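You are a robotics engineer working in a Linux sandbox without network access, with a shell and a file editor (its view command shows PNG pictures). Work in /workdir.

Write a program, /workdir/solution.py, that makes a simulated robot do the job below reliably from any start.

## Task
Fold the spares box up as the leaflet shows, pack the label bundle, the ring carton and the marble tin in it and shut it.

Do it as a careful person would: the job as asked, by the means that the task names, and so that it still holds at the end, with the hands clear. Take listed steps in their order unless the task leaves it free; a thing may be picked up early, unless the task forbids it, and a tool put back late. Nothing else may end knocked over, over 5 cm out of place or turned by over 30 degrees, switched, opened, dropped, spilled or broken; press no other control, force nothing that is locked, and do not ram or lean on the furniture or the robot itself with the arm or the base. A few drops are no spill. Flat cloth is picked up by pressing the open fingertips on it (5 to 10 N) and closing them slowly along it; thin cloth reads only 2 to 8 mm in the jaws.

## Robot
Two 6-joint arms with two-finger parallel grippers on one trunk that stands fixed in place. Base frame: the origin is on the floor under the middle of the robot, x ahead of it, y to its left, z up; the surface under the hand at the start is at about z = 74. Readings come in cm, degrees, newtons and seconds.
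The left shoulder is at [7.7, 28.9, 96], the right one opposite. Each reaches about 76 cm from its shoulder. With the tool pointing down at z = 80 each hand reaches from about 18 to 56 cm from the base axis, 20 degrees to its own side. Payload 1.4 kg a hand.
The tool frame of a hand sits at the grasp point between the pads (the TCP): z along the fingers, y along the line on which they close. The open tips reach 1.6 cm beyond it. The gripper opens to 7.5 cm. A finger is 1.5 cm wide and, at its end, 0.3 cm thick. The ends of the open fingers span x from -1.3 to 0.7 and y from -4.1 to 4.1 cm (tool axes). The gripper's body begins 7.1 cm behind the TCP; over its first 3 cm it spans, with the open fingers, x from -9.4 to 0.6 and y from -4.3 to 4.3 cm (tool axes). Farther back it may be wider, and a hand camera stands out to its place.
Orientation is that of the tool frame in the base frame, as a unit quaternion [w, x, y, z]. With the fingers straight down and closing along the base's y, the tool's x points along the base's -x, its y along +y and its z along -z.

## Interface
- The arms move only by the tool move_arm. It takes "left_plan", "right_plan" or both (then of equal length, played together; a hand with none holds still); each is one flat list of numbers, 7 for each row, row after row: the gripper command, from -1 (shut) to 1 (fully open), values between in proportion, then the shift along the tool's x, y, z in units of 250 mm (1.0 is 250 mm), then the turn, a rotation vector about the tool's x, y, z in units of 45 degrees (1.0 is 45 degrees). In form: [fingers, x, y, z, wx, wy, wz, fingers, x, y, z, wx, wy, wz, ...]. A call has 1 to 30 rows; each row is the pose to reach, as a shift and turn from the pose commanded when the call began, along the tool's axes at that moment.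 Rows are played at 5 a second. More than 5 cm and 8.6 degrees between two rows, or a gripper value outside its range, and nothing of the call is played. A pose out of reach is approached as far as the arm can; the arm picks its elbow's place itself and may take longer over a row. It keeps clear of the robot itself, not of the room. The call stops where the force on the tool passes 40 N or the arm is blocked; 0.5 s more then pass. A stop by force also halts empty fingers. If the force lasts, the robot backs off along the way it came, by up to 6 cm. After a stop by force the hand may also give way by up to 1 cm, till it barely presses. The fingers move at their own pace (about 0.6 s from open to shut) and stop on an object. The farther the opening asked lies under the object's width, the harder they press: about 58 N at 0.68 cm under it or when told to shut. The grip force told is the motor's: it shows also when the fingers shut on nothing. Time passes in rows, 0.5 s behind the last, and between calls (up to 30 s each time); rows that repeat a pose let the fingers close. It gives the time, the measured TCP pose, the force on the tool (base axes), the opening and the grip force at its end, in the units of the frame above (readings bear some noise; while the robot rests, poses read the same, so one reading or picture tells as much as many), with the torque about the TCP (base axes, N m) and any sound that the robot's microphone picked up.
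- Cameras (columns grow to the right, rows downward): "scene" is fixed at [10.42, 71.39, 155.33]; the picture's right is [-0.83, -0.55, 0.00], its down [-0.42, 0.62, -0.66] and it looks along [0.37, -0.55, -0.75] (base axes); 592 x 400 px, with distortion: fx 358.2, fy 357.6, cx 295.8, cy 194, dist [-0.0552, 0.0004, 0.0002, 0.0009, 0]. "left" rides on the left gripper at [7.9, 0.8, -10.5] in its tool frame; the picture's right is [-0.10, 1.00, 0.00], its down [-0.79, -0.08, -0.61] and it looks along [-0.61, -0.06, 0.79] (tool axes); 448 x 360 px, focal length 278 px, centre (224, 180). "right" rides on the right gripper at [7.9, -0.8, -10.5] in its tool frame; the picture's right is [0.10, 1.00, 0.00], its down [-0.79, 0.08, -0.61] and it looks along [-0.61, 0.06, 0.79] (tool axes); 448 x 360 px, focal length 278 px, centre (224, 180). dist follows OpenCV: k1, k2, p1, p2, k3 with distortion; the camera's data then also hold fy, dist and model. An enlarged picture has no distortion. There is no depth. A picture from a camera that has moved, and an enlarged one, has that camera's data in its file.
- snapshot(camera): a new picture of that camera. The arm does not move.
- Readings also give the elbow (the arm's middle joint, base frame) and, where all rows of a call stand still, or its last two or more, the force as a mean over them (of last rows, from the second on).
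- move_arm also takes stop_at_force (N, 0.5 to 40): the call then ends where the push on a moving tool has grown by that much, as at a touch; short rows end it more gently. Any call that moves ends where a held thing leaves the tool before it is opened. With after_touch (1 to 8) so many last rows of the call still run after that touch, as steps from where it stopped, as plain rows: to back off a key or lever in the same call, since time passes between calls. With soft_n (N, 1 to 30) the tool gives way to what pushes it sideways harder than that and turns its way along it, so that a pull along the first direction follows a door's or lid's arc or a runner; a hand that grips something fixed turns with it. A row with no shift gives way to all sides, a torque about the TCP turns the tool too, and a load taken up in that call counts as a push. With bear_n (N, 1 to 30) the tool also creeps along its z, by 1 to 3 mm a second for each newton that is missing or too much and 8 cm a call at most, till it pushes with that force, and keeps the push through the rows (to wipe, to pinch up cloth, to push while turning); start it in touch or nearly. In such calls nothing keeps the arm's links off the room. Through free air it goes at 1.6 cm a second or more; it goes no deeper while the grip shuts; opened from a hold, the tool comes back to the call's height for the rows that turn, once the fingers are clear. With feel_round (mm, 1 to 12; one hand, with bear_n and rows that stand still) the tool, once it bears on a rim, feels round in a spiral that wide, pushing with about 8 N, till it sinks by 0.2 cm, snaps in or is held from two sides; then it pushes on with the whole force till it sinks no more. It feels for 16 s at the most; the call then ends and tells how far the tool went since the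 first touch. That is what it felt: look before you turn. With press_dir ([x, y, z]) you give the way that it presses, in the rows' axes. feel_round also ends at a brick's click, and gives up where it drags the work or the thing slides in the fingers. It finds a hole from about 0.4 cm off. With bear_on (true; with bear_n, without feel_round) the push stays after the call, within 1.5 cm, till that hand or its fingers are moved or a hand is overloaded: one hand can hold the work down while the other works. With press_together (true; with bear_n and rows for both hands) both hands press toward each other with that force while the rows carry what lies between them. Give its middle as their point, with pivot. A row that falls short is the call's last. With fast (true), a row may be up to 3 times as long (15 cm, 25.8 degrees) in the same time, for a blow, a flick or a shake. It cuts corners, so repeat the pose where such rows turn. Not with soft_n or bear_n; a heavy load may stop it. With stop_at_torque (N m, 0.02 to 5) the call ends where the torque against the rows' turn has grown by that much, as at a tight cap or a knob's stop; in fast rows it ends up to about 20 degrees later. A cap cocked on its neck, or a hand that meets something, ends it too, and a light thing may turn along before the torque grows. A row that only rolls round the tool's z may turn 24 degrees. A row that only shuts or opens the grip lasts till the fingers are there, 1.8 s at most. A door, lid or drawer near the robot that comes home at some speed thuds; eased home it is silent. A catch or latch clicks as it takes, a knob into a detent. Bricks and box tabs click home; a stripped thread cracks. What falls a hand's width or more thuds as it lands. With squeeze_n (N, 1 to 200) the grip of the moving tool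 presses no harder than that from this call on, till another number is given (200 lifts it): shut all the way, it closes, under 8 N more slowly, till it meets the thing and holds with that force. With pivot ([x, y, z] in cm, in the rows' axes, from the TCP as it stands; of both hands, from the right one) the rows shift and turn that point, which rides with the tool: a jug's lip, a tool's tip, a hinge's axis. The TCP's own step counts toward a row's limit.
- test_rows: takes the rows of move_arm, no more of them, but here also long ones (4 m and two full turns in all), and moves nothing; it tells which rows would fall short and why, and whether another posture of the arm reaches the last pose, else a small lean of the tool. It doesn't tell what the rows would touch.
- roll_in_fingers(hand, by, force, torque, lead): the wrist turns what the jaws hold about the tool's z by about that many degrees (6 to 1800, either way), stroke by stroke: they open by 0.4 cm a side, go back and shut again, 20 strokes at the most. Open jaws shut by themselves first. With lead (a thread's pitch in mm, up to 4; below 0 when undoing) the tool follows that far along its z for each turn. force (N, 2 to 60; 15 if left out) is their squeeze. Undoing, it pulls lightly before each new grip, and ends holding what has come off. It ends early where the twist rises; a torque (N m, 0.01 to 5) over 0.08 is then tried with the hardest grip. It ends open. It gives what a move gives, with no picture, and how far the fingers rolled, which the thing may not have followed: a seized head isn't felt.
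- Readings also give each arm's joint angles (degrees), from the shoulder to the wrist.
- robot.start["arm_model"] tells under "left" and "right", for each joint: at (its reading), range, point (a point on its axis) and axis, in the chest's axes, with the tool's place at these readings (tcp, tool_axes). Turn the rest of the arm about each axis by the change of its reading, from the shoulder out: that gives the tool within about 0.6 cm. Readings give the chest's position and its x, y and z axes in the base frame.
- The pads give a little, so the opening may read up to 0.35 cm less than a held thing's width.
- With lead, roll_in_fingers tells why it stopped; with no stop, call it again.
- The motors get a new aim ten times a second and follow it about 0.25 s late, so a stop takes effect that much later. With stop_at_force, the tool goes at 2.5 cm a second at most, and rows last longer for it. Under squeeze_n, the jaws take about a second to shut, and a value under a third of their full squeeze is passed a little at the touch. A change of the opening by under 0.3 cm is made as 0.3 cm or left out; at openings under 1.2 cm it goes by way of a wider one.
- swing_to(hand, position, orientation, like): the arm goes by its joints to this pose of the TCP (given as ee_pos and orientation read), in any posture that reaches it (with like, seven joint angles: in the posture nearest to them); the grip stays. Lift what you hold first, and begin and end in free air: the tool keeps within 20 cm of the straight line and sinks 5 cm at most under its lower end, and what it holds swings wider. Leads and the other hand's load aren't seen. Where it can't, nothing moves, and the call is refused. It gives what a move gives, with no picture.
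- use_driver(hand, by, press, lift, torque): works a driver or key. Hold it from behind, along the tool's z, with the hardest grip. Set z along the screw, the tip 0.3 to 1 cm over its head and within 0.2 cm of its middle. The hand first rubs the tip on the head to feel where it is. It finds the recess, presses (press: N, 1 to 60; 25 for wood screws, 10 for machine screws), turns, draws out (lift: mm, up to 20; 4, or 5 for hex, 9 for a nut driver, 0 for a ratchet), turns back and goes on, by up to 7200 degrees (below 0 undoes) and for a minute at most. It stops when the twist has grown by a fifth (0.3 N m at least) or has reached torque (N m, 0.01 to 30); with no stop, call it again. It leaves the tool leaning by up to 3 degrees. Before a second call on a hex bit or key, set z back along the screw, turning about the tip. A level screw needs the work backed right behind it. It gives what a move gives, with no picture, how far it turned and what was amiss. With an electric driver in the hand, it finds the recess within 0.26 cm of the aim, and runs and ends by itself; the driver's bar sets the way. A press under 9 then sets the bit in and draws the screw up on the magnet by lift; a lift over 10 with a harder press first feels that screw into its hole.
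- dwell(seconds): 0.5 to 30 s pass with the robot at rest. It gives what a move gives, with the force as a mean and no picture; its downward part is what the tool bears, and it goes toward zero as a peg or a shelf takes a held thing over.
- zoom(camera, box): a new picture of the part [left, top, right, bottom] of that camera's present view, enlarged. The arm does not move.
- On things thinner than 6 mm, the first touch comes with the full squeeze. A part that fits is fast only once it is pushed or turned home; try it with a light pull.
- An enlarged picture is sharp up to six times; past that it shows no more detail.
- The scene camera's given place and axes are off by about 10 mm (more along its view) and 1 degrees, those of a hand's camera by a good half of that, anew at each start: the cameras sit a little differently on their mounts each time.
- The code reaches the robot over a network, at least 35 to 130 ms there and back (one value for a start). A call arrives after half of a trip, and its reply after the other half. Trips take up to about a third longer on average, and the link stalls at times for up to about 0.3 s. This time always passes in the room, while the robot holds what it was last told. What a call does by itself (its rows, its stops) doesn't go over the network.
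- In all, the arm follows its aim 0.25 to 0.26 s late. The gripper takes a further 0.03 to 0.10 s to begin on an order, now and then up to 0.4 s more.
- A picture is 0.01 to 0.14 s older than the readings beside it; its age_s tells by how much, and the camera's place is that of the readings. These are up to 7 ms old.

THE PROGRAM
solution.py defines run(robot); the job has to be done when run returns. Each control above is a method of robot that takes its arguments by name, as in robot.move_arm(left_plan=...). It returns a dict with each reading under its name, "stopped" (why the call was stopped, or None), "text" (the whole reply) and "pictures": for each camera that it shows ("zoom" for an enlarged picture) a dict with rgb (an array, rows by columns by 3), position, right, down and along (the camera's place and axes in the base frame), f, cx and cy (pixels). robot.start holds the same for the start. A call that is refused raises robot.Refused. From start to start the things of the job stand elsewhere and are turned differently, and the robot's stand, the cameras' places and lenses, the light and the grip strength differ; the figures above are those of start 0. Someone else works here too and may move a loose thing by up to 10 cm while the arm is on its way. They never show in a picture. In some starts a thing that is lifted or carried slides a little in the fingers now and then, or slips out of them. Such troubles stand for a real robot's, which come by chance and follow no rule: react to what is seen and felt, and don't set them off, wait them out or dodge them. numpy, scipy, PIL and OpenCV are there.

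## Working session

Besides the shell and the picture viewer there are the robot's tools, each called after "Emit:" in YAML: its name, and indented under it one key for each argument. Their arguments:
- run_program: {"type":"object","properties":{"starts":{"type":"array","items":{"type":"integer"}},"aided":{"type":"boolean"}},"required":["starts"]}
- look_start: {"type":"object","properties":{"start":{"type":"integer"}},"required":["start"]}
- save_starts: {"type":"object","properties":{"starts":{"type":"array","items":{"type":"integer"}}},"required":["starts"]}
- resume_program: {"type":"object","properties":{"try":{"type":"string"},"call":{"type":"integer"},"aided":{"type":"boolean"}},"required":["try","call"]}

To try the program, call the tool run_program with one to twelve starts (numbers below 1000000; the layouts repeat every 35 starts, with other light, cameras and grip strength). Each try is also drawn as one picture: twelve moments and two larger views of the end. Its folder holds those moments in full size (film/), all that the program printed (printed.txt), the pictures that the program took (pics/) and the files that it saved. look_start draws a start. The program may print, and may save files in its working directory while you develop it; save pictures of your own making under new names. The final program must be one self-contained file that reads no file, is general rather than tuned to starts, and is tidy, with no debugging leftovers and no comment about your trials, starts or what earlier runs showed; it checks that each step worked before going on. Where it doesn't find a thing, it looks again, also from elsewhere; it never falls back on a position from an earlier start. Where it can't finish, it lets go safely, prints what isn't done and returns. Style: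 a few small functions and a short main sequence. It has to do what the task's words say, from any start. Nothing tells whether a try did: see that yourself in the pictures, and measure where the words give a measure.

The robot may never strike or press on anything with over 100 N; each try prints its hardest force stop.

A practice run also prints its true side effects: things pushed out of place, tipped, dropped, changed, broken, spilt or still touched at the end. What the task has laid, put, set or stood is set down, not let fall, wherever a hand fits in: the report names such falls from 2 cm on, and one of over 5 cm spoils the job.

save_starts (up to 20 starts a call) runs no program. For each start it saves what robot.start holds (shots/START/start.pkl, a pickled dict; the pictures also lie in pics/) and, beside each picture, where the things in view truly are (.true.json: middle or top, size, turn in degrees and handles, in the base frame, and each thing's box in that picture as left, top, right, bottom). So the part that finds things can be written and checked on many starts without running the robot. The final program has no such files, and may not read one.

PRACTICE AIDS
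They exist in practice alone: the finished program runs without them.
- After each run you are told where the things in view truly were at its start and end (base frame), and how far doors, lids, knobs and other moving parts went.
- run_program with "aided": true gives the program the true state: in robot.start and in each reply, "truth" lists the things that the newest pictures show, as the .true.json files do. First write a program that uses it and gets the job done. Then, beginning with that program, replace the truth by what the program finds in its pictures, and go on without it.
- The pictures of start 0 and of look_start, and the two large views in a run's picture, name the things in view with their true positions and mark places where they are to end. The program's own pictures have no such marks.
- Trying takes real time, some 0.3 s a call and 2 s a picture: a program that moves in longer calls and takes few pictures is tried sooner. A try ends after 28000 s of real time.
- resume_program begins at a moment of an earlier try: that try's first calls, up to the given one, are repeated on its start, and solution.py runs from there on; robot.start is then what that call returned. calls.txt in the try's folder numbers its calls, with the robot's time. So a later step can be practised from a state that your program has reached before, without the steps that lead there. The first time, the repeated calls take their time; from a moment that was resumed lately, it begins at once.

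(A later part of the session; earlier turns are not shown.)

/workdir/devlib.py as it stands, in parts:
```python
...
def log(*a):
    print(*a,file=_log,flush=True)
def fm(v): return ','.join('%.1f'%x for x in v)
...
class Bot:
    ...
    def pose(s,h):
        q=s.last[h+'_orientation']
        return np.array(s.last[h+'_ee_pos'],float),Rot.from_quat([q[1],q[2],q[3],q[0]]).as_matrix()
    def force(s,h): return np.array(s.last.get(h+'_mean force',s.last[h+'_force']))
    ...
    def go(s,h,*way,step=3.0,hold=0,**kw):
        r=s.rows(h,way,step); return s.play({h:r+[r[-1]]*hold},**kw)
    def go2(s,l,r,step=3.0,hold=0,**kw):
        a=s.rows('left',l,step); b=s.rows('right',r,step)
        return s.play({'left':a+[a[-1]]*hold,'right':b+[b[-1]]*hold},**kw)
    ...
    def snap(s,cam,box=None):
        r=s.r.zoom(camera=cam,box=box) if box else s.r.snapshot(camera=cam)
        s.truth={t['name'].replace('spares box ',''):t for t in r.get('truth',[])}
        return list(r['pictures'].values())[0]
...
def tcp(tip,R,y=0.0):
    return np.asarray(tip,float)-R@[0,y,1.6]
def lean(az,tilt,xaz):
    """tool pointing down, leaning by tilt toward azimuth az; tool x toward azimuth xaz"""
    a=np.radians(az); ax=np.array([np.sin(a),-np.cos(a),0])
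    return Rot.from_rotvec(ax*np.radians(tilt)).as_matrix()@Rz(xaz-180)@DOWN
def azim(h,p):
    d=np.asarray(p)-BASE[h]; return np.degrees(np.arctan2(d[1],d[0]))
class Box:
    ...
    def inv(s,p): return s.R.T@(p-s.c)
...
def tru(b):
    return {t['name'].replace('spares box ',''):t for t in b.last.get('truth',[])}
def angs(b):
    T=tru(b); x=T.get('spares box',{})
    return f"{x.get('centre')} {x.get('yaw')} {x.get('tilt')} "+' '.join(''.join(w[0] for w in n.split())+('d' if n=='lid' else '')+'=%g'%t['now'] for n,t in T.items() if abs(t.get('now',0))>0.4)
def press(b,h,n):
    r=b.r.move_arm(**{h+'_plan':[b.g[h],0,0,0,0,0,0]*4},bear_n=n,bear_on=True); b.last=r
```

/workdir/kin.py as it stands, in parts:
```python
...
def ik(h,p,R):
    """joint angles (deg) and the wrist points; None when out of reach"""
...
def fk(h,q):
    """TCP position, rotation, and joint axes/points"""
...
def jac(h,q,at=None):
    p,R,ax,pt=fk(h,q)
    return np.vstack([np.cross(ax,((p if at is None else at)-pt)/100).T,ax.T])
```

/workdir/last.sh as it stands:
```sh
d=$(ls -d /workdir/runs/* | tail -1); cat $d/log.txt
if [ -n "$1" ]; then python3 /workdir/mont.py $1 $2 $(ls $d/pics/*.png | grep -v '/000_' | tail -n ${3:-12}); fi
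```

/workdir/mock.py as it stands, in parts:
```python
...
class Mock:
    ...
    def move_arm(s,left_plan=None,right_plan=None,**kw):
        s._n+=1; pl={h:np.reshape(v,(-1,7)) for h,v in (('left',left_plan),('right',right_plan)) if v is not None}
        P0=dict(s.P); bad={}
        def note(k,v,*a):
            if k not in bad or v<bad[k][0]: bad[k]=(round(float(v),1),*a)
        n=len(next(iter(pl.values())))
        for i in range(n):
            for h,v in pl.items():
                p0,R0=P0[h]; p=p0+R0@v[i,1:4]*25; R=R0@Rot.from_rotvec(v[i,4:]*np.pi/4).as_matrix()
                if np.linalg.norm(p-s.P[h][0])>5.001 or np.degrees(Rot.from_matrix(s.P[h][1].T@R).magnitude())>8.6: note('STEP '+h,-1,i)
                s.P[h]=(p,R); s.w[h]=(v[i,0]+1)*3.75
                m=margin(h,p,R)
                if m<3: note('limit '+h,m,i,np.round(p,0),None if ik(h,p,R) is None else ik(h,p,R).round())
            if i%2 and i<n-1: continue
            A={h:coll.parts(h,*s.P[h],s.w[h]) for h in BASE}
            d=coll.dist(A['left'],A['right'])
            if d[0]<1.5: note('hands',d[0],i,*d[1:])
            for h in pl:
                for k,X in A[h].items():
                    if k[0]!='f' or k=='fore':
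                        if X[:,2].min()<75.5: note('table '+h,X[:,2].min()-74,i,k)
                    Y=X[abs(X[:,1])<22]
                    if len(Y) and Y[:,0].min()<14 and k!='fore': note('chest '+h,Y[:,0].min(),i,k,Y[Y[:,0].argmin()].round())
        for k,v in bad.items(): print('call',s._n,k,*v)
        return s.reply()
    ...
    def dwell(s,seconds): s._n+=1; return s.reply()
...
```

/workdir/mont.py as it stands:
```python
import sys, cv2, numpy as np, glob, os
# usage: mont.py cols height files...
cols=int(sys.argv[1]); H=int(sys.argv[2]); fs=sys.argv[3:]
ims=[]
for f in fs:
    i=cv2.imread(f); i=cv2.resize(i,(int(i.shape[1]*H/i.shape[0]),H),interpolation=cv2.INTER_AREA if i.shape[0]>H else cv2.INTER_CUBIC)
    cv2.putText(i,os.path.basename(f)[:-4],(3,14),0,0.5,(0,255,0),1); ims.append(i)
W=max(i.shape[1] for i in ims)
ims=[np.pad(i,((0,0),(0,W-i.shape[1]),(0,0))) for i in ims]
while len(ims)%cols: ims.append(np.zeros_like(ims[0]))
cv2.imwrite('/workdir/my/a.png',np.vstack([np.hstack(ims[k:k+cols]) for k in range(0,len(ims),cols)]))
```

View /workdir/my/a.png

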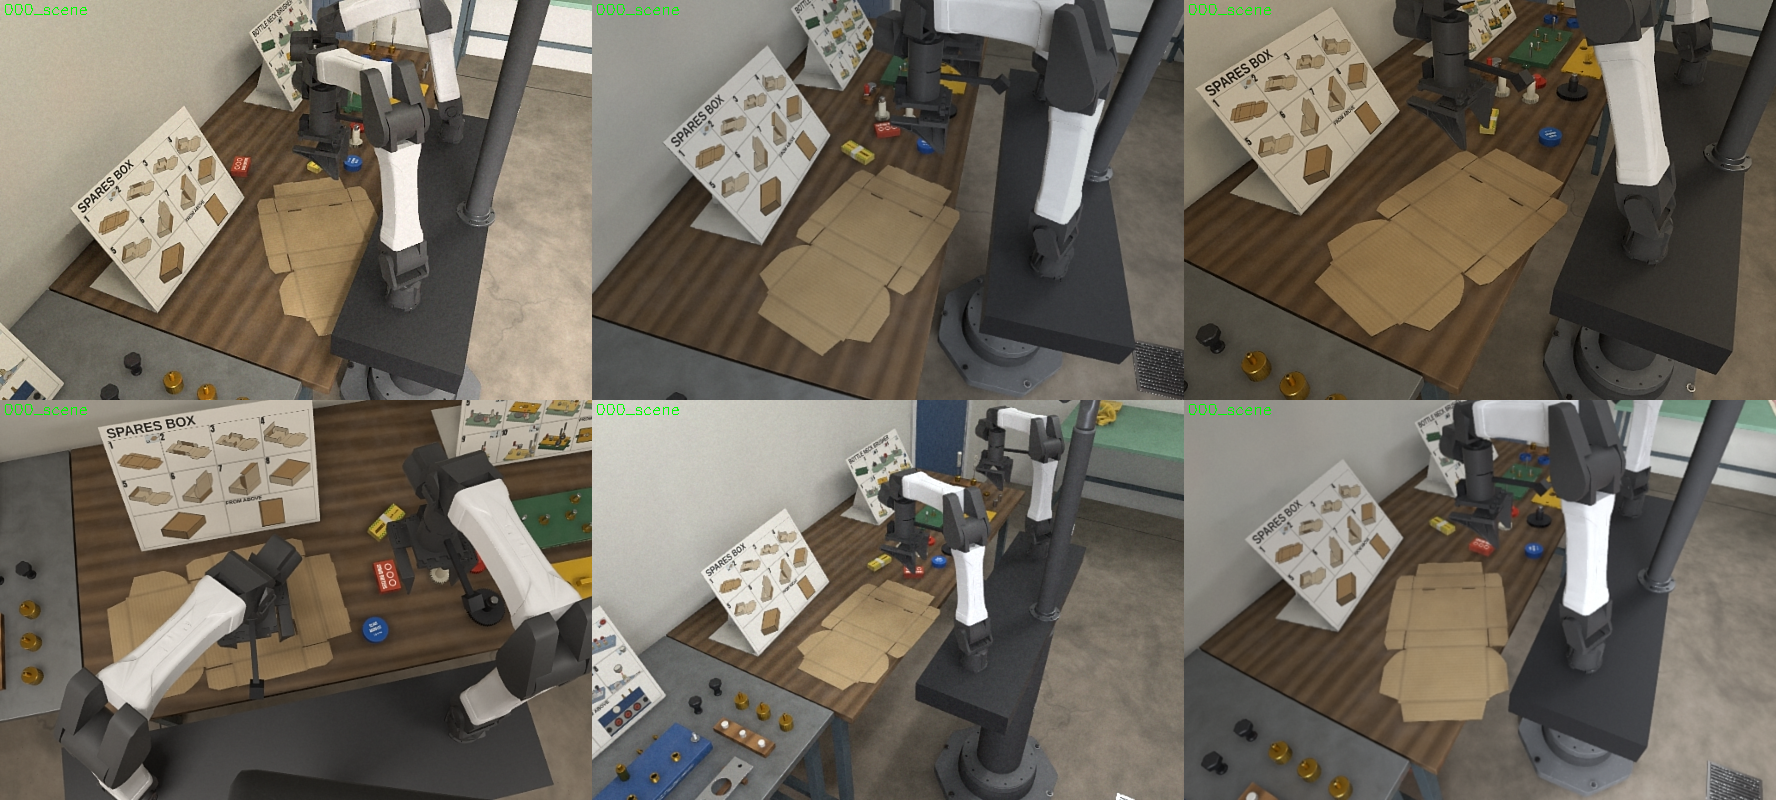

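```bash
cd /workdir; ls runs/010_start19; for r in 007 008 009 010 011 012; do echo == $r; head -c 1500 runs/${r}_start19/log.txt 2>/dev/null || head -c 1200 runs/${r}_start19/printed.txt; done
```

```text
calls.txt
film
film.png
log.txt
pics
printed.txt
solution.py
== 007
[46.28 65.9  55.61 33.49 90.   -0.  ] [ 13.2   14.17 149.2    4.79  91.91  99.01]
 left t=3.4 p [31.36 19.97 79.62] err [ 0.08 -0.18  0.28] rot [-0.45 -0.49 -1.18] F [-0.53 -0.17  1.8 ] w 7.51 q [ 13   6   0 147  14  91  98]
 right t=3.4 p [44.45 10.26 78.92] err [-0.43 -0.39  0.47] rot [ 0.02  0.59 -0.66] F [-3.71 -3.77  0.25] w 0.0 q [46 61  0 56 38 90  1]
1 right t=4.6 p [44.69 10.54 77.27] err [-0.19 -0.11  0.82] rot [ 0.37  0.34 -0.6 ] F [-2.81 -3.21  0.76] w 0.0 q [46 63  0 56 35 90  1]
0 right t=5.8 p [45.16 11.02 77.11] err [0.28 0.37 1.66] rot [ 1.35 -0.75 -0.64] F [-0.5  -0.79  1.51] w 0.0 q [46 64  0 56 33 90  1]
-0.5 right t=6.9 p [45.15 10.96 76.81] err [0.27 0.31 1.86] rot [ 1.2  -0.69 -0.65] F [-0.9  -1.12  3.25] w 0.0 q [46 64  0 56 33 90  1]
-1 right t=8.1 p [45.15 10.96 76.76] err [0.27 0.31 2.31] rot [ 1.2  -0.69 -0.65] F [-2.42 -2.49  5.12] w 0.0 q [46 64  0 56 33 90  1]
-1.5 right t=9.3 p [45.1  10.99 76.73] err [0.22 0.34 2.78] rot [ 1.2  -0.69 -0.65] F [-5.53 -5.69  6.63] w 0.0 q [46 64  0 56 33 90  1]
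1 left t=10.5 p [31.26 20.02 77.7 ] err [-0.02 -0.13  0.36] rot [-0.39 -0.09 -0.85] F [ 0.07 -0.02  1.46] w 7.51 q [ 13  11   0 148   9  91  98]
0 left t=11.7 p [31.48 19.97 76.85] err [ 0.2  -0.18  0.51] rot [-0.47 -0.17 -0.86] F [-0.19 -0.1   1.73] w 7.51 q [ 13  13   0 148   6  91  98]
-0.5 left t=12.9 p [31.48 20.   76.44] err [ 0.2  -0.15  0.6 ] rot [-0.38  0.07 -0.85] F [-0.56 -0.08  5.23] w 7.51 q [ 13  14   0 149   5  91  98]
-1 left t=14.1 p [31.== 008
 right t=5.4 p [45.2  10.92 76.76] err [0.32 0.27 2.81] rot [ 1.08 -0.53 -0.39] F [-1.47 -1.66  5.73] w 0.0 q [46 64  0 56 34 90  0]
0 left t=7.0 p [31.79 19.97 77.12] err [ 0.17 -0.15  0.33] rot [-0.36 -0.37 -0.59] F [ 0.34 -0.23  1.64] w 7.51 q [ 14  10   0 156  -6  93  99]
-0.3 left t=8.2 p [31.78 19.97 76.99] err [ 0.16 -0.15  0.5 ] rot [-0.27 -0.29 -0.57] F [-1.17  1.55  5.62] w 7.48 q [ 14  11   0 156  -7  93  99]
-15.5 left t=9.3 p [31.88 20.08 76.95] err [-0.54  0.01  0.16] rot [-0.2   0.46 -0.4 ] F [-4.59  2.12  9.41] w 7.51 q [ 14  11   0 155  -6  93  99]
-14.5 left t=10.5 p [32.01 20.11 76.79] err [-1.4   0.11  0.  ] rot [-0.05  2.34 -0.38] F [-6.84  2.16 12.83] w 7.51 q [ 13  12   0 153  -3  92  99]
-13.5 left t=11.7 p [32.14 20.1  76.67] err [-2.27  0.17 -0.12] rot [ 0.15  4.2  -0.7 ] F [-7.69  2.31 13.75] w 7.51 q [ 13  13   0 151   0  92  98]
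 BOX [44.9, 16.3, 74.1] -3.0 0 {'ls': 0, 'fw': 0, 'wt': 0, 'lbe': 0, 'iw': 0, 'rfe': 0, 'rs': 0, 'lfe': 0, 'bw': 0, 'llw': 0, 'rbe': 0}
(-13.5, 0.7) left t=13.2 p [32.98 20.01 77.01] err [-1.43  0.08 -0.48] rot [ 0.08  2.57 -0.61] F [-2.26  0.28  0.83] w 7.51 q [ 13  13   0 150  -1  92  98]
 BOX [45.2, 16.5, 74.1] -4.0 0 {'ls': 0, 'fw': 0, 'wt': 0, 'lbe': 0, 'iw': 0, 'rfe': 0, 'lfe': 0, 'rs': 0, 'bw': 0, 'llw': 0, 'rbe': 0}
(-13.5, 1.5) left t=14.7 p [33.8  19.85 77.75] err [-0.61 -0.08 -0.54] rot [-0.13  1.11 -0.64] F [-0.38 -0.11 -2.46] w 7.51 q [ 13  12   0 150   0  92  98]
 BOX [45.2, 16.5, 74.1] -4.0 0 {'fw': 0, 'ls':== 009
0.3 left t=4.8 p [32.63 18.89 76.13] err [ 0.26 -0.18  0.36] rot [-0.59 -0.58 -0.71] F [ 0.02 -0.15  1.41] w 7.51 q [ 14  22   0 136  20  90  99]
-0.5 left t=6.0 p [32.66 18.9  75.78] err [ 0.29 -0.17  0.81] rot [-0.59 -0.57 -0.63] F [-1.74  0.41  6.85] w 7.48 q [ 14  23   0 136  19  90  99]
 BOX [44.7, 16.2, 74.1] -4.0 0 {'ls': 0, 'lbe': 0, 'lfe': 0, 'bw': 0, 'fw': 0, 'llw': 0, 'wt': 0, 'ld': 0, 'iw': 0, 'rs': 0}
squeezed left t=7.7 p [32.76 18.87 75.79] err [-0.06 -0.17  0.81] rot [-0.67 -0.49 -0.63] F [-4.79  1.73  9.55] w 6.97 q [ 14  23   0 136  19  90  99]
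 BOX [44.8, 16.2, 74.1] -4.0 0 {'ls': 0, 'lbe': 0, 'lfe': 0, 'bw': 0, 'fw': 0, 'llw': 0, 'wt': 0, 'ld': 0, 'iw': 0, 'rs': 0}
-3 left t=9.7 p [33.36 18.71 76.02] err [ 0.4  -0.32  0.75] rot [-0.49 -1.36 -0.45] F [-2.97  0.96  6.14] w 5.3 q [ 14  26   0 129  26  89  99]
 BOX [45.0, 16.1, 74.2] -4.0 0 {'ls': 0, 'lbe': 0, 'lfe': 0, 'bw': 0, 'fw': 0, 'llw': 0, 'wt': 0, 'iw': 0, 'ld': 0, 'rs': 0}
-8 left t=11.2 p [33.85 18.67 76.12] err [ 0.73 -0.34  0.58] rot [-0.53 -2.14 -0.11] F [-1.96  0.02  2.79] w 3.06 q [ 13  29   0 124  33  89  99]
 BOX [44.8, 16.1, 74.2] -4.0 0 {'ls': 0, 'lbe': 0, 'lfe': 0, 'bw': 0, 'fw': 0, 'wt': 0, 'llw': 0, 'iw': 0, 'ld': 0, 'rs': 0}
-14 left t=12.7 p [33.49 18.91 76.18] err [ 0.14 -0.09  0.33] rot [ 0.08 -0.92  0.23] F [-2.29 -0.3   1.17] w 0.54 q [ 12  34   0 117  42  88  98]
 BOX [44.7, 16.1, 74.2] -4.0 0 {'ls': 0, 'lbe': 0, 'lfe': 0, 'bw': 0, 'fw': 0, 'llw': 0, 'wt': 0, 'ld': 0, 'iw': 0, 'rs== 010
  SHORT ['right hand out of reach, approached as far as the arm can: row 14 (row 14: the arm is stretched; short by 1.8 cm and 2.0 degrees)']
 right t=5.6 p [45.07 16.86 77.02] err [-0.33 -1.64  3.13] rot [ 0.23  0.92 -2.59] F [1.74 1.76 7.01] w 0.0 q [50 77  0 30 43 90  2]
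 right t=8.8 p [38.85 14.03 77.03] err [2.45 1.53 4.14] rot [ 6.35 -5.08 -2.38] F [4.21 3.43 4.57] w 0.0 q [54 51  0 86  5 93  4]
 n=5 BOX [41.2, 14.7, 74.1] -7.0 0 {'fw': 0, 'wt': 0, 'ls': 0, 'bw': 0, 'rs': 0, 'iw': 0, 'lfe': 0, 'rfe': 0, 'lbe': 0, 'rbe': 0, 'llw': 0}
 right t=13.4 p [42.67  7.74 76.5 ] err [-0.61 -1.33  2.95] rot [-0.07 -0.01 -2.64] F [-0.32 -0.1   4.2 ] w 0.0 q [46 66  0 51 48 91  2]
(-17, -1.2) left t=18.8 p [27.77 19.25 75.56] err [-0.11 -0.11  0.24] rot [-0.38  0.29 -0.57] F [0.04 0.54 2.08] w 7.51 q [ 18  11   0 159  -5  92 100]
 BOX [40.7, 14.4, 74.2] -7.0 0 {'ls': 0, 'fw': 0, 'wt': 0, 'lbe': 0, 'iw': 0, 'rfe': 0, 'rs': 0, 'lfe': 0, 'bw': 0, 'llw': 0, 'rbe': 0}
(-14.5, -1.2) left t=20.5 p [28.03 19.4  75.2 ] err [-2.33  0.35 -0.12] rot [-0.48  3.56 -0.78] F [-11.68   4.03  17.49] w 7.48 q [ 16  14   0 156  -1  91  98]
 BOX [40.7, 14.4, 74.1] -7.0 0 {'ls': 0, 'fw': 0, 'lbe': 0, 'wt': 0, 'iw': 0, 'rfe': 0, 'rs': 0, 'lfe': 0, 'bw': 0, 'llw': 0, 'rbe': 0}
(-14, 0) left t=21.9 p [28.1  19.36 75.47] err [-2.75  0.37 -1.05] rot [ 0.03  5.07 -0.82] F [-3.25  0.76 -2.91] w 7.51 q [ 16  14   0 154   3  91  98]
 BOX [40.8, 14.4, 74.1] -7.0 0 {'ls': 0, 'fw': 0, 'lbe': 0, 'wt': 0, 'iw': 0, 'rfe== 011
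drag l e 3.0,-0.2,1.2 r -0.7,-4.9,0.2 F 5.3,0.6,7.5 w 7.48
 n=6 BOX [39.4, 12.0, 74.2] -6.0 0 {}
drag l e 2.8,0.0,1.2 r -0.7,-5.2,-0.3 F 5.3,1.0,7.3 w 7.48
 n=11 BOX [37.5, 10.7, 74.2] -6.0 0 {}
 r e 0.1,0.3,2.9 r 1.0,-0.1,-0.4 F -2.0,-2.0,8.4 w 0.0
(-14.5, -1.0) l e -2.1,0.4,0.3 r -0.0,4.0,-0.9 F -11.1,5.2,20.6 w 7.45
 BOX [37.5, 10.7, 74.1] -6.0 0 {}
(-14, 0.5) l e -1.4,0.2,-0.6 r 0.1,2.7,-0.8 F -1.9,-0.5,-2.2 w 7.51
 BOX [37.6, 10.7, 74.1] -6.0 0 {}
(-13.5, 1.5) l e -0.6,0.1,-0.4 r 0.0,1.1,-0.3 F -0.6,-0.2,-2.0 w 7.51
 BOX [37.7, 10.8, 74.1] -7.0 0 {'ls': 1}
(-12, 2.0) l e -0.3,-0.1,0.1 r -0.5,0.0,0.0 F -1.5,0.1,-0.1 w 7.51
 BOX [37.7, 10.8, 74.1] -7.0 0 {'ls': 1}
(-10.5, 2.0) l e -0.1,-0.1,0.2 r -0.6,-0.4,0.2 F -2.4,0.7,0.6 w 7.51
 BOX [37.7, 10.8, 74.1] -7.0 0 {'ls': 1}
(-16, 2.0) l e -0.2,0.0,-0.3 r 0.0,1.0,-0.3 F 1.8,-0.3,-1.4 w 7.51
 BOX [37.7, 10.8, 74.1] -7.0 0 {'ls': 1}
== 012
drag l e 3.5,-0.3,1.2 r -0.7,-7.3,-0.0 F 5.7,-0.1,6.9 w 7.48
 n=7 BOX [35.7, 10.2, 74.1] -6.0 0 {}
  SHORT ["left hand out of reach, approached as far as the arm can: row 9 (row 9: the arm would meet the robot's body; short by 0.4 cm and 3.0 degrees)"]
 r e 0.1,0.2,2.9 r 0.9,-0.1,-0.5 F -1.2,-1.6,9.0 w 0.0
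  SHORT ["left hand out of reach, approached as far as the arm can: row 1 (row 1: the arm would meet the robot's body; short by 0.5 cm and 0.0 degrees)"]
(-14.0, -1.8) l e 1.4,-0.2,5.4 r 5.5,4.4,-16.9 F -2.4,0.4,0.5 w 7.51
 BOX [35.7, 10.2, 74.1] -6.0 0 {}
(-14, 0.0) l e 1.9,-0.7,5.2 r 5.3,4.1,-17.2 F 0.4,0.3,-1.8 w 7.51
 BOX [35.7, 10.2, 74.1] -6.0 0 {}
(-13.5, 1.0) l e 1.9,-1.0,5.1 r 5.5,4.3,-17.2 F 0.1,0.1,-2.1 w 7.51
 BOX [35.7, 10.2, 74.1] -6.0 0 {}
(-12, 1.5) l e 2.1,-1.5,5.5 r 5.3,2.7,-16.8 F -1.9,0.8,0.3 w 7.51
 BOX [35.7, 10.3, 74.1] -6.0 0 {}
(-10.0, 2.0) l e 1.7,-2.2,5.4 r 5.6,2.5,-16.9 F -2.6,0.9,-0.1 w 7.51
 BOX [35.7, 10.3, 74.1] -6.0 0 {}
(-16, 2.0) l e 3.0,-0.6,5.8 r 5.6,3.0,-17.2 F 2.3,-0.7,-0.0 w 7.51
 BOX [35.7, 10.3, 74.1] -6.0 0 {}
```

```bash
cd /workdir; python3 - <<'E'
s=open('mock.py').read()
s=s.replace("""Y=X[abs(X[:,1])<22]
                    if len(Y) and Y[:,0].min()<14 and k!='fore'""","""Y=X[(abs(X[:,1])<42)&(X[:,2]>83)&(X[:,2]<93)]
                    if len(Y) and Y[:,0].min()<15.5 and k!='fore'""")
open('mock.py','w').write(s)
E
cat > solution.py <<'E'
import sys; sys.path.insert(0,'/workdir')
from devlib import *
def run(robot):
    b=Bot(robot)
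    t={x['name']:x for x in robot.start['truth']}['spares box']; B=Box(t['centre'],t['yaw'])
    H=B(0,3); Rh=lean(0,0,azim('left',H)+180)
    def S(l): return lean(B.yaw+90,l,B.yaw+180)
    w=5.0; g=w/3.75-1
    def T(x,y,z,l): 
        R=S(l); return (tcp(B(x,y,z),R,-w/2),R,g)
    def tip(tag):
        p,R=b.pose('right'); T_=tru(b)
        log(f"{tag} tip {fm(B.inv(p+R@[0,-w/2,1.6]))} F {fm(b.force('right'))} a",[T_.get(k,{}).get('now') for k in ('front wall','wall top','inner wall')])
    def zt(): 
        u=224-17-w/2*20; b.snap('right',[int(u-38),105,int(u+38),166])
    b.go2([(tcp(H+[0,0,5],Rh),Rh,1)],[T(0,-20.5,12,10),T(0,-20.5,5,20)])
    b.go('left',(tcp(H+[0,0,0],Rh),Rh,1),step=1,hold=2); press(b,'left',15)
    l=20
    b.go('right',T(0,-19.3,4,l)); b.go('right',T(0,-19.3,-1,l),step=1,hold=1); b.snap('right'); zt(); tip(f'down {l}')
    for y,z in ((-16.5,-1),(-14.5,-.5),(-14.5,0.5),(-14.5,1),(-14.5,1.5),(-14.5,2),(-14.5,2.5),(-14.5,3)):
        b.go('right',T(0,y,z,l),step=.5,hold=1); zt(); tip(f'y{y} z{z}')
E
python3 mock.py 13
```

```text
start 13 calls 23
```

Emit:
run_program:
  starts: [13]
  aided: true

```text
start 13: the program ran to its end; ended at 21 s after 23 calls; force stops 0; side effects: sp box is still touched; sp box inner is still touched; picture: runs/023_start13/film.png
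truly, at the start (base frame, cm): spares box middle [38.7, 3.5, 74.1], turned 2.0 degrees; label bundle middle [53.8, -29.9, 74.9], turned -55.0 degrees; spares box inside top [38.7, 3.7, 74.3], turned 2.0 degrees; ring carton middle [40.6, -26.4, 75.0], turned 0.0 degrees; marble tin middle [29.0, -20.8, 75.0], turned -78.0 degrees; spares box left side middle [25.9, 3.0, 74.1], turned to 0.0 degrees (shut 90.0, open 0.0); spares box left back ear middle [25.6, 13.5, 74.1], turned to 0.0 degrees (shut 90.0, open 0.0); spares box left front ear middle [26.3, -7.5, 74.1], turned to -0.0 degrees (shut 90.0, open 0.0); spares box back wall middle [38.3, 14.1, 74.1], turned to -0.0 degrees (shut 90.0, open 0.0); spares box front wall middle [39.1, -7.1, 74.1], turned to -0.0 degrees (shut 90.0, open 0.0); spares box wall top middle [39.3, -10.1, 74.1], turned to -0.0 degrees (shut 90.0, open 0.0); spindle gear middle [38.9, -38.5, 77.5], turned -90.0 degrees; spares box left lid wing middle [26.2, 24.0, 74.1], turned to 0.0 degrees (shut 90.0, open 0.0); spares box inner wall middle [39.4, -13.0, 74.1], turned to -0.0 degrees (shut 90.0, open 0.0); spares box lid middle [38.0, 24.1, 74.1], turned to 0.0 degrees (shut 90.0, open 0.0); big gear middle [29.4, -46.5, 77.0], turned -90.0 degrees
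truly, at the end (base frame, cm): spares box middle [38.7, 3.5, 74.1], turned 2.0 degrees; label bundle middle [53.8, -29.9, 74.9], turned -55.0 degrees; spares box inside top [38.7, 3.7, 74.3], turned 2.0 degrees; ring carton middle [40.6, -26.4, 75.0], turned 0.0 degrees; marble tin middle [29.0, -20.8, 75.0], turned -78.0 degrees; spares box inner wall middle [39.4, -13.0, 74.7], turned to 1.1 degrees (shut 90.0, open 0.0); spares box wall top middle [39.3, -10.0, 74.4], turned to 1.4 degrees (shut 90.0, open 0.0); spares box front wall middle [39.1, -7.1, 74.3], turned to 2.9 degrees (shut 90.0, open 0.0); spares box back wall middle [38.3, 14.1, 74.1], turned to 0.0 degrees (shut 90.0, open 0.0); spares box right side middle [51.6, 4.0, 74.1], turned to 0.0 degrees (shut 90.0, open 0.0); spares box left side middle [25.9, 3.0, 74.1], turned to 0.0 degrees (shut 90.0, open 0.0); spares box right front ear middle [51.9, -6.5, 74.2], turned to -0.0 degrees (shut 90.0, open 0.0); spares box left front ear middle [26.3, -7.5, 74.2], turned to -0.0 degrees (shut 90.0, open 0.0); spares box right back ear middle [51.1, 14.5, 74.1], turned to 0.0 degrees (shut 90.0, open 0.0); spares box left back ear middle [25.6, 13.5, 74.1], turned to 0.0 degrees (shut 90.0, open 0.0); spares box lid middle [38.0, 24.1, 74.1], turned to -0.0 degrees (shut 90.0, open 0.0)
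truly, parts that move: spares box left side turns from 90 (shut) to 0 (open) degrees: 0 at the start, 0 to 0 on the way, 0 at the end; spares box left back ear turns from 90 (shut) to 0 (open) degrees: 0 at the start, 0 to 0 on the way, 0 at the end; spares box left front ear turns from 90 (shut) to 0 (open) degrees: -0 at the start, -0 to -0 on the way, -0 at the end; spares box back wall turns from 90 (shut) to 0 (open) degrees: -0 at the start, -0 to -0 on the way, 0 at the end; spares box front wall turns from 90 (shut) to 0 (open) degrees: -0 at the start, -0 to 2.9 on the way, 2.9 at the end; spares box wall top turns from 90 (shut) to 0 (open) degrees: -0 at the start, -0 to 1.4 on the way, 1.4 at the end; spares box left lid wing turns from 90 (shut) to 0 (open) degrees: 0 at the start, 0 to 0 on the way, 0 at the end; spares box inner wall turns from 90 (shut) to 0 (open) degrees: -0 at the start, -0 to 1.1 on the way, 1.1 at the end
```

```bash
cd /workdir; ./last.sh 5 280 10
```

```text
down 20 tip 0.6,-19.6,0.2 F 0.8,-1.7,8.5 a [-0.0, -0.0, -0.0]
y-16.5 z-1 tip 0.5,-19.0,0.1 F -2.3,-7.1,6.1 a [-0.0, -0.0, -0.0]
y-14.5 z-0.5 tip 0.5,-17.6,0.2 F -1.2,-7.9,5.2 a [-0.0, -0.0, -0.0]
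y-14.5 z0.5 tip 0.5,-17.6,0.3 F -2.5,-8.6,2.2 a [0.0, -0.0, -0.0]
y-14.5 z1 tip 0.5,-17.6,0.3 F -2.1,-7.7,0.4 a [0.0, -0.0, 0.0]
y-14.5 z1.5 tip 0.4,-17.6,0.4 F 0.5,-6.6,-0.4 a [0.2, -0.0, 0.0]
y-14.5 z2 tip 0.4,-17.6,0.5 F 1.2,-5.7,-1.4 a [0.8, -0.0, 0.0]
y-14.5 z2.5 tip 0.4,-17.6,0.7 F 1.7,-6.1,-2.8 a [1.3, 0.1, 0.0]
y-14.5 z3 tip 0.4,-17.6,1.2 F 2.5,-6.4,-1.8 a [2.9, 1.4, 1.1]
```

View /workdir/my/a.png

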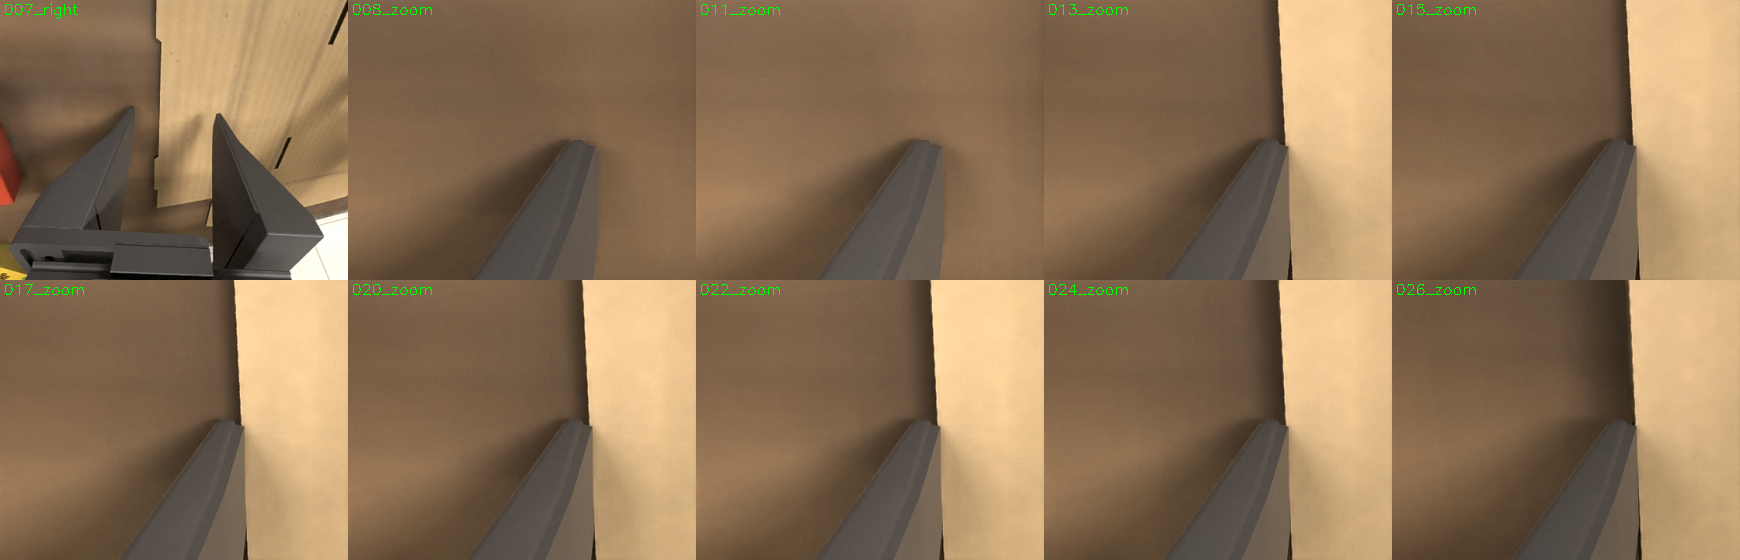

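```bash
cd /workdir; cat > solution.py <<'E'
import sys; sys.path.insert(0,'/workdir')
from devlib import *
def run(robot):
    b=Bot(robot)
    t={x['name']:x for x in robot.start['truth']}['spares box']; B=Box(t['centre'],t['yaw'])
    H=B(2,4); Rh=lean(0,0,azim('left',H)+170)
    def S(l): return lean(B.yaw+90,l,B.yaw+180)
    w=5.0; g=w/3.75-1; X=-12.0
    def T(y,z,l=20): 
        R=S(l); return (tcp(B(X,y,z),R,-w/2),R,g)
    def at():
        p,R=b.pose('right'); return B.inv(p+R@[0,-w/2,1.6])
    def tip(tag):
        log(f"{tag} tip {fm(at())} F {fm(b.force('right'))} a",angs(b))
    b.go2([(tcp(H+[0,0,5],Rh),Rh,1)],[T(-14,12,10),T(-14,5,20)])
    b.go('left',(tcp(H+[0,0,0],Rh),Rh,1),step=1,hold=2); press(b,'left',18)
    b.go('right',T(-13.8,-.7),step=1,hold=1); b.snap('right'); tip(f'down')
    b.go('right',T(-9,-.3),step=.5,hold=1); tip('push')
    y0=at()[1]+5.9
    def A(a,r): return T(y0-r*np.cos(np.radians(a)),r*np.sin(np.radians(a))+.8)
    for a in (0,15,30,45,60,75,90):
        b.go('right',A(a,3),step=.4,hold=1); tip(f'a{a}')
    b.snap('right')
    b.go('right',A(70,8),step=1,hold=1); tip('released'); b.snap('right')
    b.last=robot.dwell(seconds=10); tip('later')
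E
python3 mock.py 13
```

```text
start 13 calls 17
```

Emit:
run_program:
  starts: [13]
  aided: true

```text
start 13: the program ran to its end; ended at 34 s after 17 calls; force stops 0; side effects: sp box is still touched; picture: runs/024_start13/film.png
truly, at the start (base frame, cm): spares box middle [38.7, 3.5, 74.1], turned 2.0 degrees; label bundle middle [53.8, -29.9, 74.9], turned -55.0 degrees; spares box inside top [38.7, 3.7, 74.3], turned 2.0 degrees; ring carton middle [40.6, -26.4, 75.0], turned 0.0 degrees; marble tin middle [29.0, -20.8, 75.0], turned -78.0 degrees; spares box left side middle [25.9, 3.0, 74.1], turned to 0.0 degrees (shut 90.0, open 0.0); spares box left back ear middle [25.6, 13.5, 74.1], turned to 0.0 degrees (shut 90.0, open 0.0); spares box left front ear middle [26.3, -7.5, 74.1], turned to -0.0 degrees (shut 90.0, open 0.0); spares box back wall middle [38.3, 14.1, 74.1], turned to -0.0 degrees (shut 90.0, open 0.0); spares box front wall middle [39.1, -7.1, 74.1], turned to -0.0 degrees (shut 90.0, open 0.0); spares box wall top middle [39.3, -10.1, 74.1], turned to -0.0 degrees (shut 90.0, open 0.0); spindle gear middle [38.9, -38.5, 77.5], turned -90.0 degrees; spares box left lid wing middle [26.2, 24.0, 74.1], turned to 0.0 degrees (shut 90.0, open 0.0); spares box inner wall middle [39.4, -13.0, 74.1], turned to -0.0 degrees (shut 90.0, open 0.0); spares box lid middle [38.0, 24.1, 74.1], turned to 0.0 degrees (shut 90.0, open 0.0); big gear middle [29.4, -46.5, 77.0], turned -90.0 degrees
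truly, at the end (base frame, cm): spares box middle [38.7, 3.5, 74.1], turned 2.0 degrees; label bundle middle [53.8, -29.9, 74.9], turned -55.0 degrees; spares box inside top [38.7, 3.7, 74.3], turned 2.0 degrees; ring carton middle [40.6, -26.4, 75.0], turned 0.0 degrees; marble tin middle [29.0, -20.8, 75.0], turned -78.0 degrees; spares box back wall middle [38.4, 14.1, 74.1], turned to 0.0 degrees (shut 90.0, open 0.0); spares box left front ear middle [26.4, -7.5, 74.2], turned to -0.0 degrees (shut 90.0, open 0.0); spares box right side middle [51.6, 4.0, 74.1], turned to 0.0 degrees (shut 90.0, open 0.0); spares box right back ear middle [51.1, 14.5, 74.1], turned to 0.0 degrees (shut 90.0, open 0.0); spares box left side middle [25.9, 3.0, 74.2], turned to 0.0 degrees (shut 90.0, open 0.0); spares box front wall middle [39.1, -7.1, 74.1], turned to -0.0 degrees (shut 90.0, open 0.0); spares box wall top middle [39.3, -10.1, 74.1], turned to -0.0 degrees (shut 90.0, open 0.0); spares box inner wall middle [39.4, -13.0, 74.1], turned to -0.0 degrees (shut 90.0, open 0.0); spares box right front ear middle [51.9, -6.5, 74.2], turned to -0.0 degrees (shut 90.0, open 0.0); spares box left back ear middle [25.6, 13.5, 74.2], turned to 0.0 degrees (shut 90.0, open 0.0); spares box lid middle [38.0, 24.1, 74.1], turned to -0.0 degrees (shut 90.0, open 0.0)
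truly, parts that move: spares box left side turns from 90 (shut) to 0 (open) degrees: 0 at the start, 0 to 0 on the way, 0 at the end; spares box left back ear turns from 90 (shut) to 0 (open) degrees: 0 at the start, 0 to 0 on the way, 0 at the end; spares box left front ear turns from 90 (shut) to 0 (open) degrees: -0 at the start, -0 to -0 on the way, -0 at the end; spares box back wall turns from 90 (shut) to 0 (open) degrees: -0 at the start, -0 to -0 on the way, 0 at the end; spares box front wall turns from 90 (shut) to 0 (open) degrees: -0 at the start, -0 to -0 on the way, -0 at the end; spares box wall top turns from 90 (shut) to 0 (open) degrees: -0 at the start, -0 to -0 on the way, -0 at the end; spares box left lid wing turns from 90 (shut) to 0 (open) degrees: 0 at the start, 0 to 0 on the way, 0 at the end; spares box inner wall turns from 90 (shut) to 0 (open) degrees: -0 at the start, -0 to -0 on the way, -0 at the end
```

```bash
cd /workdir; ./last.sh 3 280 3
```

```text
down tip -11.7,-13.8,0.3 F -0.6,-2.2,10.1 a [38.7, 3.5, 74.1] 2.0 0 
push tip -11.8,-13.2,0.2 F 1.2,-11.6,13.0 a [38.7, 3.5, 74.1] 2.0 0 
a0 tip -11.8,-11.8,0.5 F 1.2,-1.2,0.2 a [38.7, 3.5, 74.1] 2.0 0 
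a15 tip -11.8,-11.8,0.6 F 2.3,-1.4,-2.3 a [38.7, 3.5, 74.1] 2.0 0 
a30 tip -12.5,-10.8,1.3 F 0.1,0.2,-2.2 a [38.7, 3.5, 74.1] 2.0 0 
a45 tip -12.2,-10.3,1.9 F 0.8,-0.4,-1.8 a [38.7, 3.5, 74.1] 2.0 0 
a60 tip -12.2,-9.6,2.4 F 0.6,-0.2,-2.1 a [38.7, 3.5, 74.1] 2.0 0 
a75 tip -12.2,-8.7,2.8 F 0.5,-0.7,-1.9 a [38.7, 3.5, 74.1] 2.0 0 
a90 tip -12.2,-7.9,3.1 F -0.7,-0.5,-1.5 a [38.7, 3.5, 74.1] 2.0 0 
released tip -12.2,-10.3,7.5 F 0.1,1.0,-1.5 a [38.7, 3.5, 74.1] 2.0 0 
later tip -12.2,-10.3,7.6 F 0.3,1.1,-1.6 a [38.7, 3.5, 74.1] 2.0 0 
```

```bash
cd /workdir; cat >> devlib.py <<'E'
from kin import jac, fk
KP=np.array([80,80,80,40,10,10.])
def load(h,p,R,F,at=None):
    """pose to command so that the tool at (p,R) exerts force F at point at"""
    q=ik(h,p,R)
    if q is None: return p,R
    dq=np.degrees(jac(h,q,at)[:3].T@np.asarray(F,float)/KP)
    p1,R1=fk(h,q+dq)[:2]; p0,R0=fk(h,q)[:2]
    return p+p1-p0,R1@R0.T@R
E
cat > solution.py <<'E'
import sys; sys.path.insert(0,'/workdir')
from devlib import *
def run(robot):
    b=Bot(robot)
    t={x['name']:x for x in robot.start['truth']}['spares box']; B=Box(t['centre'],t['yaw'])
    H=B(2,4); Rh=lean(0,0,azim('left',H)+170)
    def S(l): return lean(B.yaw+90,l,B.yaw+180)
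    w=5.0; g=w/3.75-1; X=-12.0
    def T(y,z,F=(0,0),l=20): 
        R=S(l); return (*load('right',tcp(B(X,y,z),R,-w/2),R,B.R@[0,*F],B(X,y,z)),g)
    def at():
        p,R=b.pose('right'); return B.inv(p+R@[0,-w/2,1.6])
    def tip(tag):
        log(f"{tag} tip {fm(at())} F {fm(b.force('right'))} a",angs(b))
    b.go2([(tcp(H+[0,0,5],Rh),Rh,1)],[T(-14,12,l=10),T(-13.3,3)])
    b.go('left',(tcp(H+[0,0,0],Rh),Rh,1),step=1,hold=2); press(b,'left',18)
    b.go('right',T(-13.3,0.2,(0,-4)),step=1,hold=1); b.snap('right'); tip(f'down')
    for i in range(4):
        _,y,z=at(); b.go('right',T(y,z,(8,-3)),step=1,hold=1); tip('push')
    _,y,z0=at(); y0=y+5.9
    def A(a,N=7,Ft=2,r=5.9):
        c,s=np.cos(np.radians(a)),np.sin(np.radians(a)); return T(y0-r*c,z0+r*s,(N*c+Ft*s,-N*s+Ft*c))
    for a in (0,5,10,20,30,45,60,75):
        b.go('right',A(a),step=.4,hold=1); tip(f'a{a}')
    b.snap('right')
    b.go('right',A(60,0,0,8),step=1,hold=1); tip('released'); b.snap('right')
    b.last=robot.dwell(seconds=10); tip('later')
E
python3 mock.py 13
```

```text
call 10 hands 0.5 10 wrist body
call 11 hands 0.6 1 wrist body
call 12 hands 0.4 0 wrist body
call 13 hands 0.5 0 wrist body
call 14 hands 0.5 0 wrist body
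call 15 hands 0.6 0 wrist body
call 16 hands 0.6 2 wrist body
call 17 hands 0.6 0 wrist body
call 19 hands 0.5 2 wrist body
start 13 calls 21
```

Emit:
run_program:
  starts: [13]
  aided: true

```text
start 13: the program ran to its end; ended at 37 s after 21 calls; force stops 0; side effects: sp box is still touched; picture: runs/025_start13/film.png
truly, at the start (base frame, cm): spares box middle [38.7, 3.5, 74.1], turned 2.0 degrees; label bundle middle [53.8, -29.9, 74.9], turned -55.0 degrees; spares box inside top [38.7, 3.7, 74.3], turned 2.0 degrees; ring carton middle [40.6, -26.4, 75.0], turned 0.0 degrees; marble tin middle [29.0, -20.8, 75.0], turned -78.0 degrees; spares box left side middle [25.9, 3.0, 74.1], turned to 0.0 degrees (shut 90.0, open 0.0); spares box left back ear middle [25.6, 13.5, 74.1], turned to 0.0 degrees (shut 90.0, open 0.0); spares box left front ear middle [26.3, -7.5, 74.1], turned to -0.0 degrees (shut 90.0, open 0.0); spares box back wall middle [38.3, 14.1, 74.1], turned to -0.0 degrees (shut 90.0, open 0.0); spares box front wall middle [39.1, -7.1, 74.1], turned to -0.0 degrees (shut 90.0, open 0.0); spares box wall top middle [39.3, -10.1, 74.1], turned to -0.0 degrees (shut 90.0, open 0.0); spindle gear middle [38.9, -38.5, 77.5], turned -90.0 degrees; spares box left lid wing middle [26.2, 24.0, 74.1], turned to 0.0 degrees (shut 90.0, open 0.0); spares box inner wall middle [39.4, -13.0, 74.1], turned to -0.0 degrees (shut 90.0, open 0.0); spares box lid middle [38.0, 24.1, 74.1], turned to 0.0 degrees (shut 90.0, open 0.0); big gear middle [29.4, -46.5, 77.0], turned -90.0 degrees
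truly, at the end (base frame, cm): spares box middle [38.8, 3.5, 74.1], turned 2.0 degrees; label bundle middle [53.8, -29.9, 74.9], turned -55.0 degrees; spares box inside top [38.8, 3.7, 74.3], turned 2.0 degrees; ring carton middle [40.6, -26.4, 75.0], turned 0.0 degrees; marble tin middle [29.0, -20.8, 75.0], turned -78.0 degrees; spares box back wall middle [38.4, 14.1, 74.1], turned to 0.0 degrees (shut 90.0, open 0.0); spares box left side middle [26.0, 3.0, 74.1], turned to 0.0 degrees (shut 90.0, open 0.0); spares box left front ear middle [26.4, -7.5, 74.2], turned to -0.0 degrees (shut 90.0, open 0.0); spares box right side middle [51.6, 4.0, 74.1], turned to 0.0 degrees (shut 90.0, open 0.0); spares box right back ear middle [51.2, 14.5, 74.1], turned to 0.0 degrees (shut 90.0, open 0.0); spares box front wall middle [39.2, -7.1, 74.1], turned to -0.0 degrees (shut 90.0, open 0.0); spares box wall top middle [39.3, -10.1, 74.1], turned to -0.0 degrees (shut 90.0, open 0.0); spares box right front ear middle [52.0, -6.5, 74.2], turned to -0.0 degrees (shut 90.0, open 0.0); spares box left back ear middle [25.6, 13.5, 74.1], turned to 0.0 degrees (shut 90.0, open 0.0); spares box lid middle [38.0, 24.1, 74.1], turned to -0.0 degrees (shut 90.0, open 0.0); spares box inner wall middle [39.4, -13.0, 74.1], turned to -0.0 degrees (shut 90.0, open 0.0)
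truly, parts that move: spares box left side turns from 90 (shut) to 0 (open) degrees: 0 at the start, 0 to 0 on the way, 0 at the end; spares box left back ear turns from 90 (shut) to 0 (open) degrees: 0 at the start, 0 to 0 on the way, 0 at the end; spares box left front ear turns from 90 (shut) to 0 (open) degrees: -0 at the start, -0 to -0 on the way, -0 at the end; spares box back wall turns from 90 (shut) to 0 (open) degrees: -0 at the start, -0 to -0 on the way, 0 at the end; spares box front wall turns from 90 (shut) to 0 (open) degrees: -0 at the start, -0 to -0 on the way, -0 at the end; spares box wall top turns from 90 (shut) to 0 (open) degrees: -0 at the start, -0 to -0 on the way, -0 at the end; spares box left lid wing turns from 90 (shut) to 0 (open) degrees: 0 at the start, 0 to 0 on the way, 0 at the end; spares box inner wall turns from 90 (shut) to 0 (open) degrees: -0 at the start, -0 to -0 on the way, -0 at the end
```

```bash
cd /workdir; ./last.sh 3 280 3
```

```text
down tip -12.2,-13.6,0.4 F 0.3,-0.3,6.2 a [38.7, 3.5, 74.1] 2.0 0 
push tip -12.6,-11.7,1.1 F -0.6,-1.2,0.8 a [38.7, 3.5, 74.1] 2.0 0 
push tip -12.3,-9.3,1.9 F -1.6,-1.0,-0.3 a [38.7, 3.5, 74.1] 2.0 0 
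push tip -12.4,-6.8,2.9 F -0.2,-1.4,0.7 a [38.7, 3.5, 74.1] 2.0 0 
push tip -12.3,-4.2,4.3 F -2.1,-2.9,0.3 a [38.7, 3.5, 74.1] 2.0 0 
a0 tip -13.3,-3.3,5.5 F -2.2,-5.5,-0.6 a [38.7, 3.5, 74.1] 2.0 0 
a5 tip -13.4,-3.4,5.6 F -2.7,-3.5,-0.1 a [38.7, 3.5, 74.1] 2.0 0 
a10 tip -13.6,-3.6,5.8 F -1.4,-4.9,-0.1 a [38.7, 3.5, 74.1] 2.0 0 
a20 tip -13.9,-3.8,6.1 F -0.1,-3.7,-2.7 a [38.7, 3.5, 74.1] 2.0 0 
a30 tip -14.1,-4.0,6.3 F -0.7,-5.1,-3.5 a [38.7, 3.5, 74.1] 2.0 0 
a45 tip -14.5,-4.2,6.8 F -1.9,-5.8,-2.9 a [38.7, 3.5, 74.1] 2.0 0 
  SHORT ['right hand(row 1: the arm would meet the other arm; short by 0.3 cm and 1.0 degrees)']
a60 tip -14.5,-4.2,6.8 F -1.3,-5.6,-2.9 a [38.8, 3.5, 74.1] 2.0 0 
  SHORT ['right hand(row 1: the arm would meet the other arm; short by 0.4 cm and 0.0 degrees)']
a75 tip -14.5,-4.2,6.8 F -2.3,-5.4,-2.0 a [38.8, 3.5, 74.1] 2.0 0 
  SHORT ['right hand(row 1: the arm would meet the other arm; short by 0.5 cm and 1.0 degrees)']
released tip -14.5,-4.3,6.9 F -0.4,-5.7,-2.6 a [38.8, 3.5, 74.1] 2.0 0 
later tip -14.6,-4.2,7.0 F -1.4,-4.8,-2.8 a [38.8, 3.5, 74.1] 2.0 0 
```

```bash
cd /workdir; python3 - <<'E'
s=open('solution.py').read()
s=s.replace("""    for i in range(4):
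        _,y,z=at(); b.go('right',T(y,z,(8,-3)),step=1,hold=1); tip('push')
""","""    z0=at()[2]
    for i in range(8):
        y=at()[1]; b.go('right',T(y+1.2,z0,(3.5,-3.5)),step=1,hold=1); tip('push')
        if at()[1]-y<0.1: break
    b.go('right',T(at()[1],z0,(8,-4)),step=1,hold=1); tip('push')
""").replace("H=B(2,4)","H=B(4,7)")
open('solution.py','w').write(s)
E
```

```text
(no output)
```

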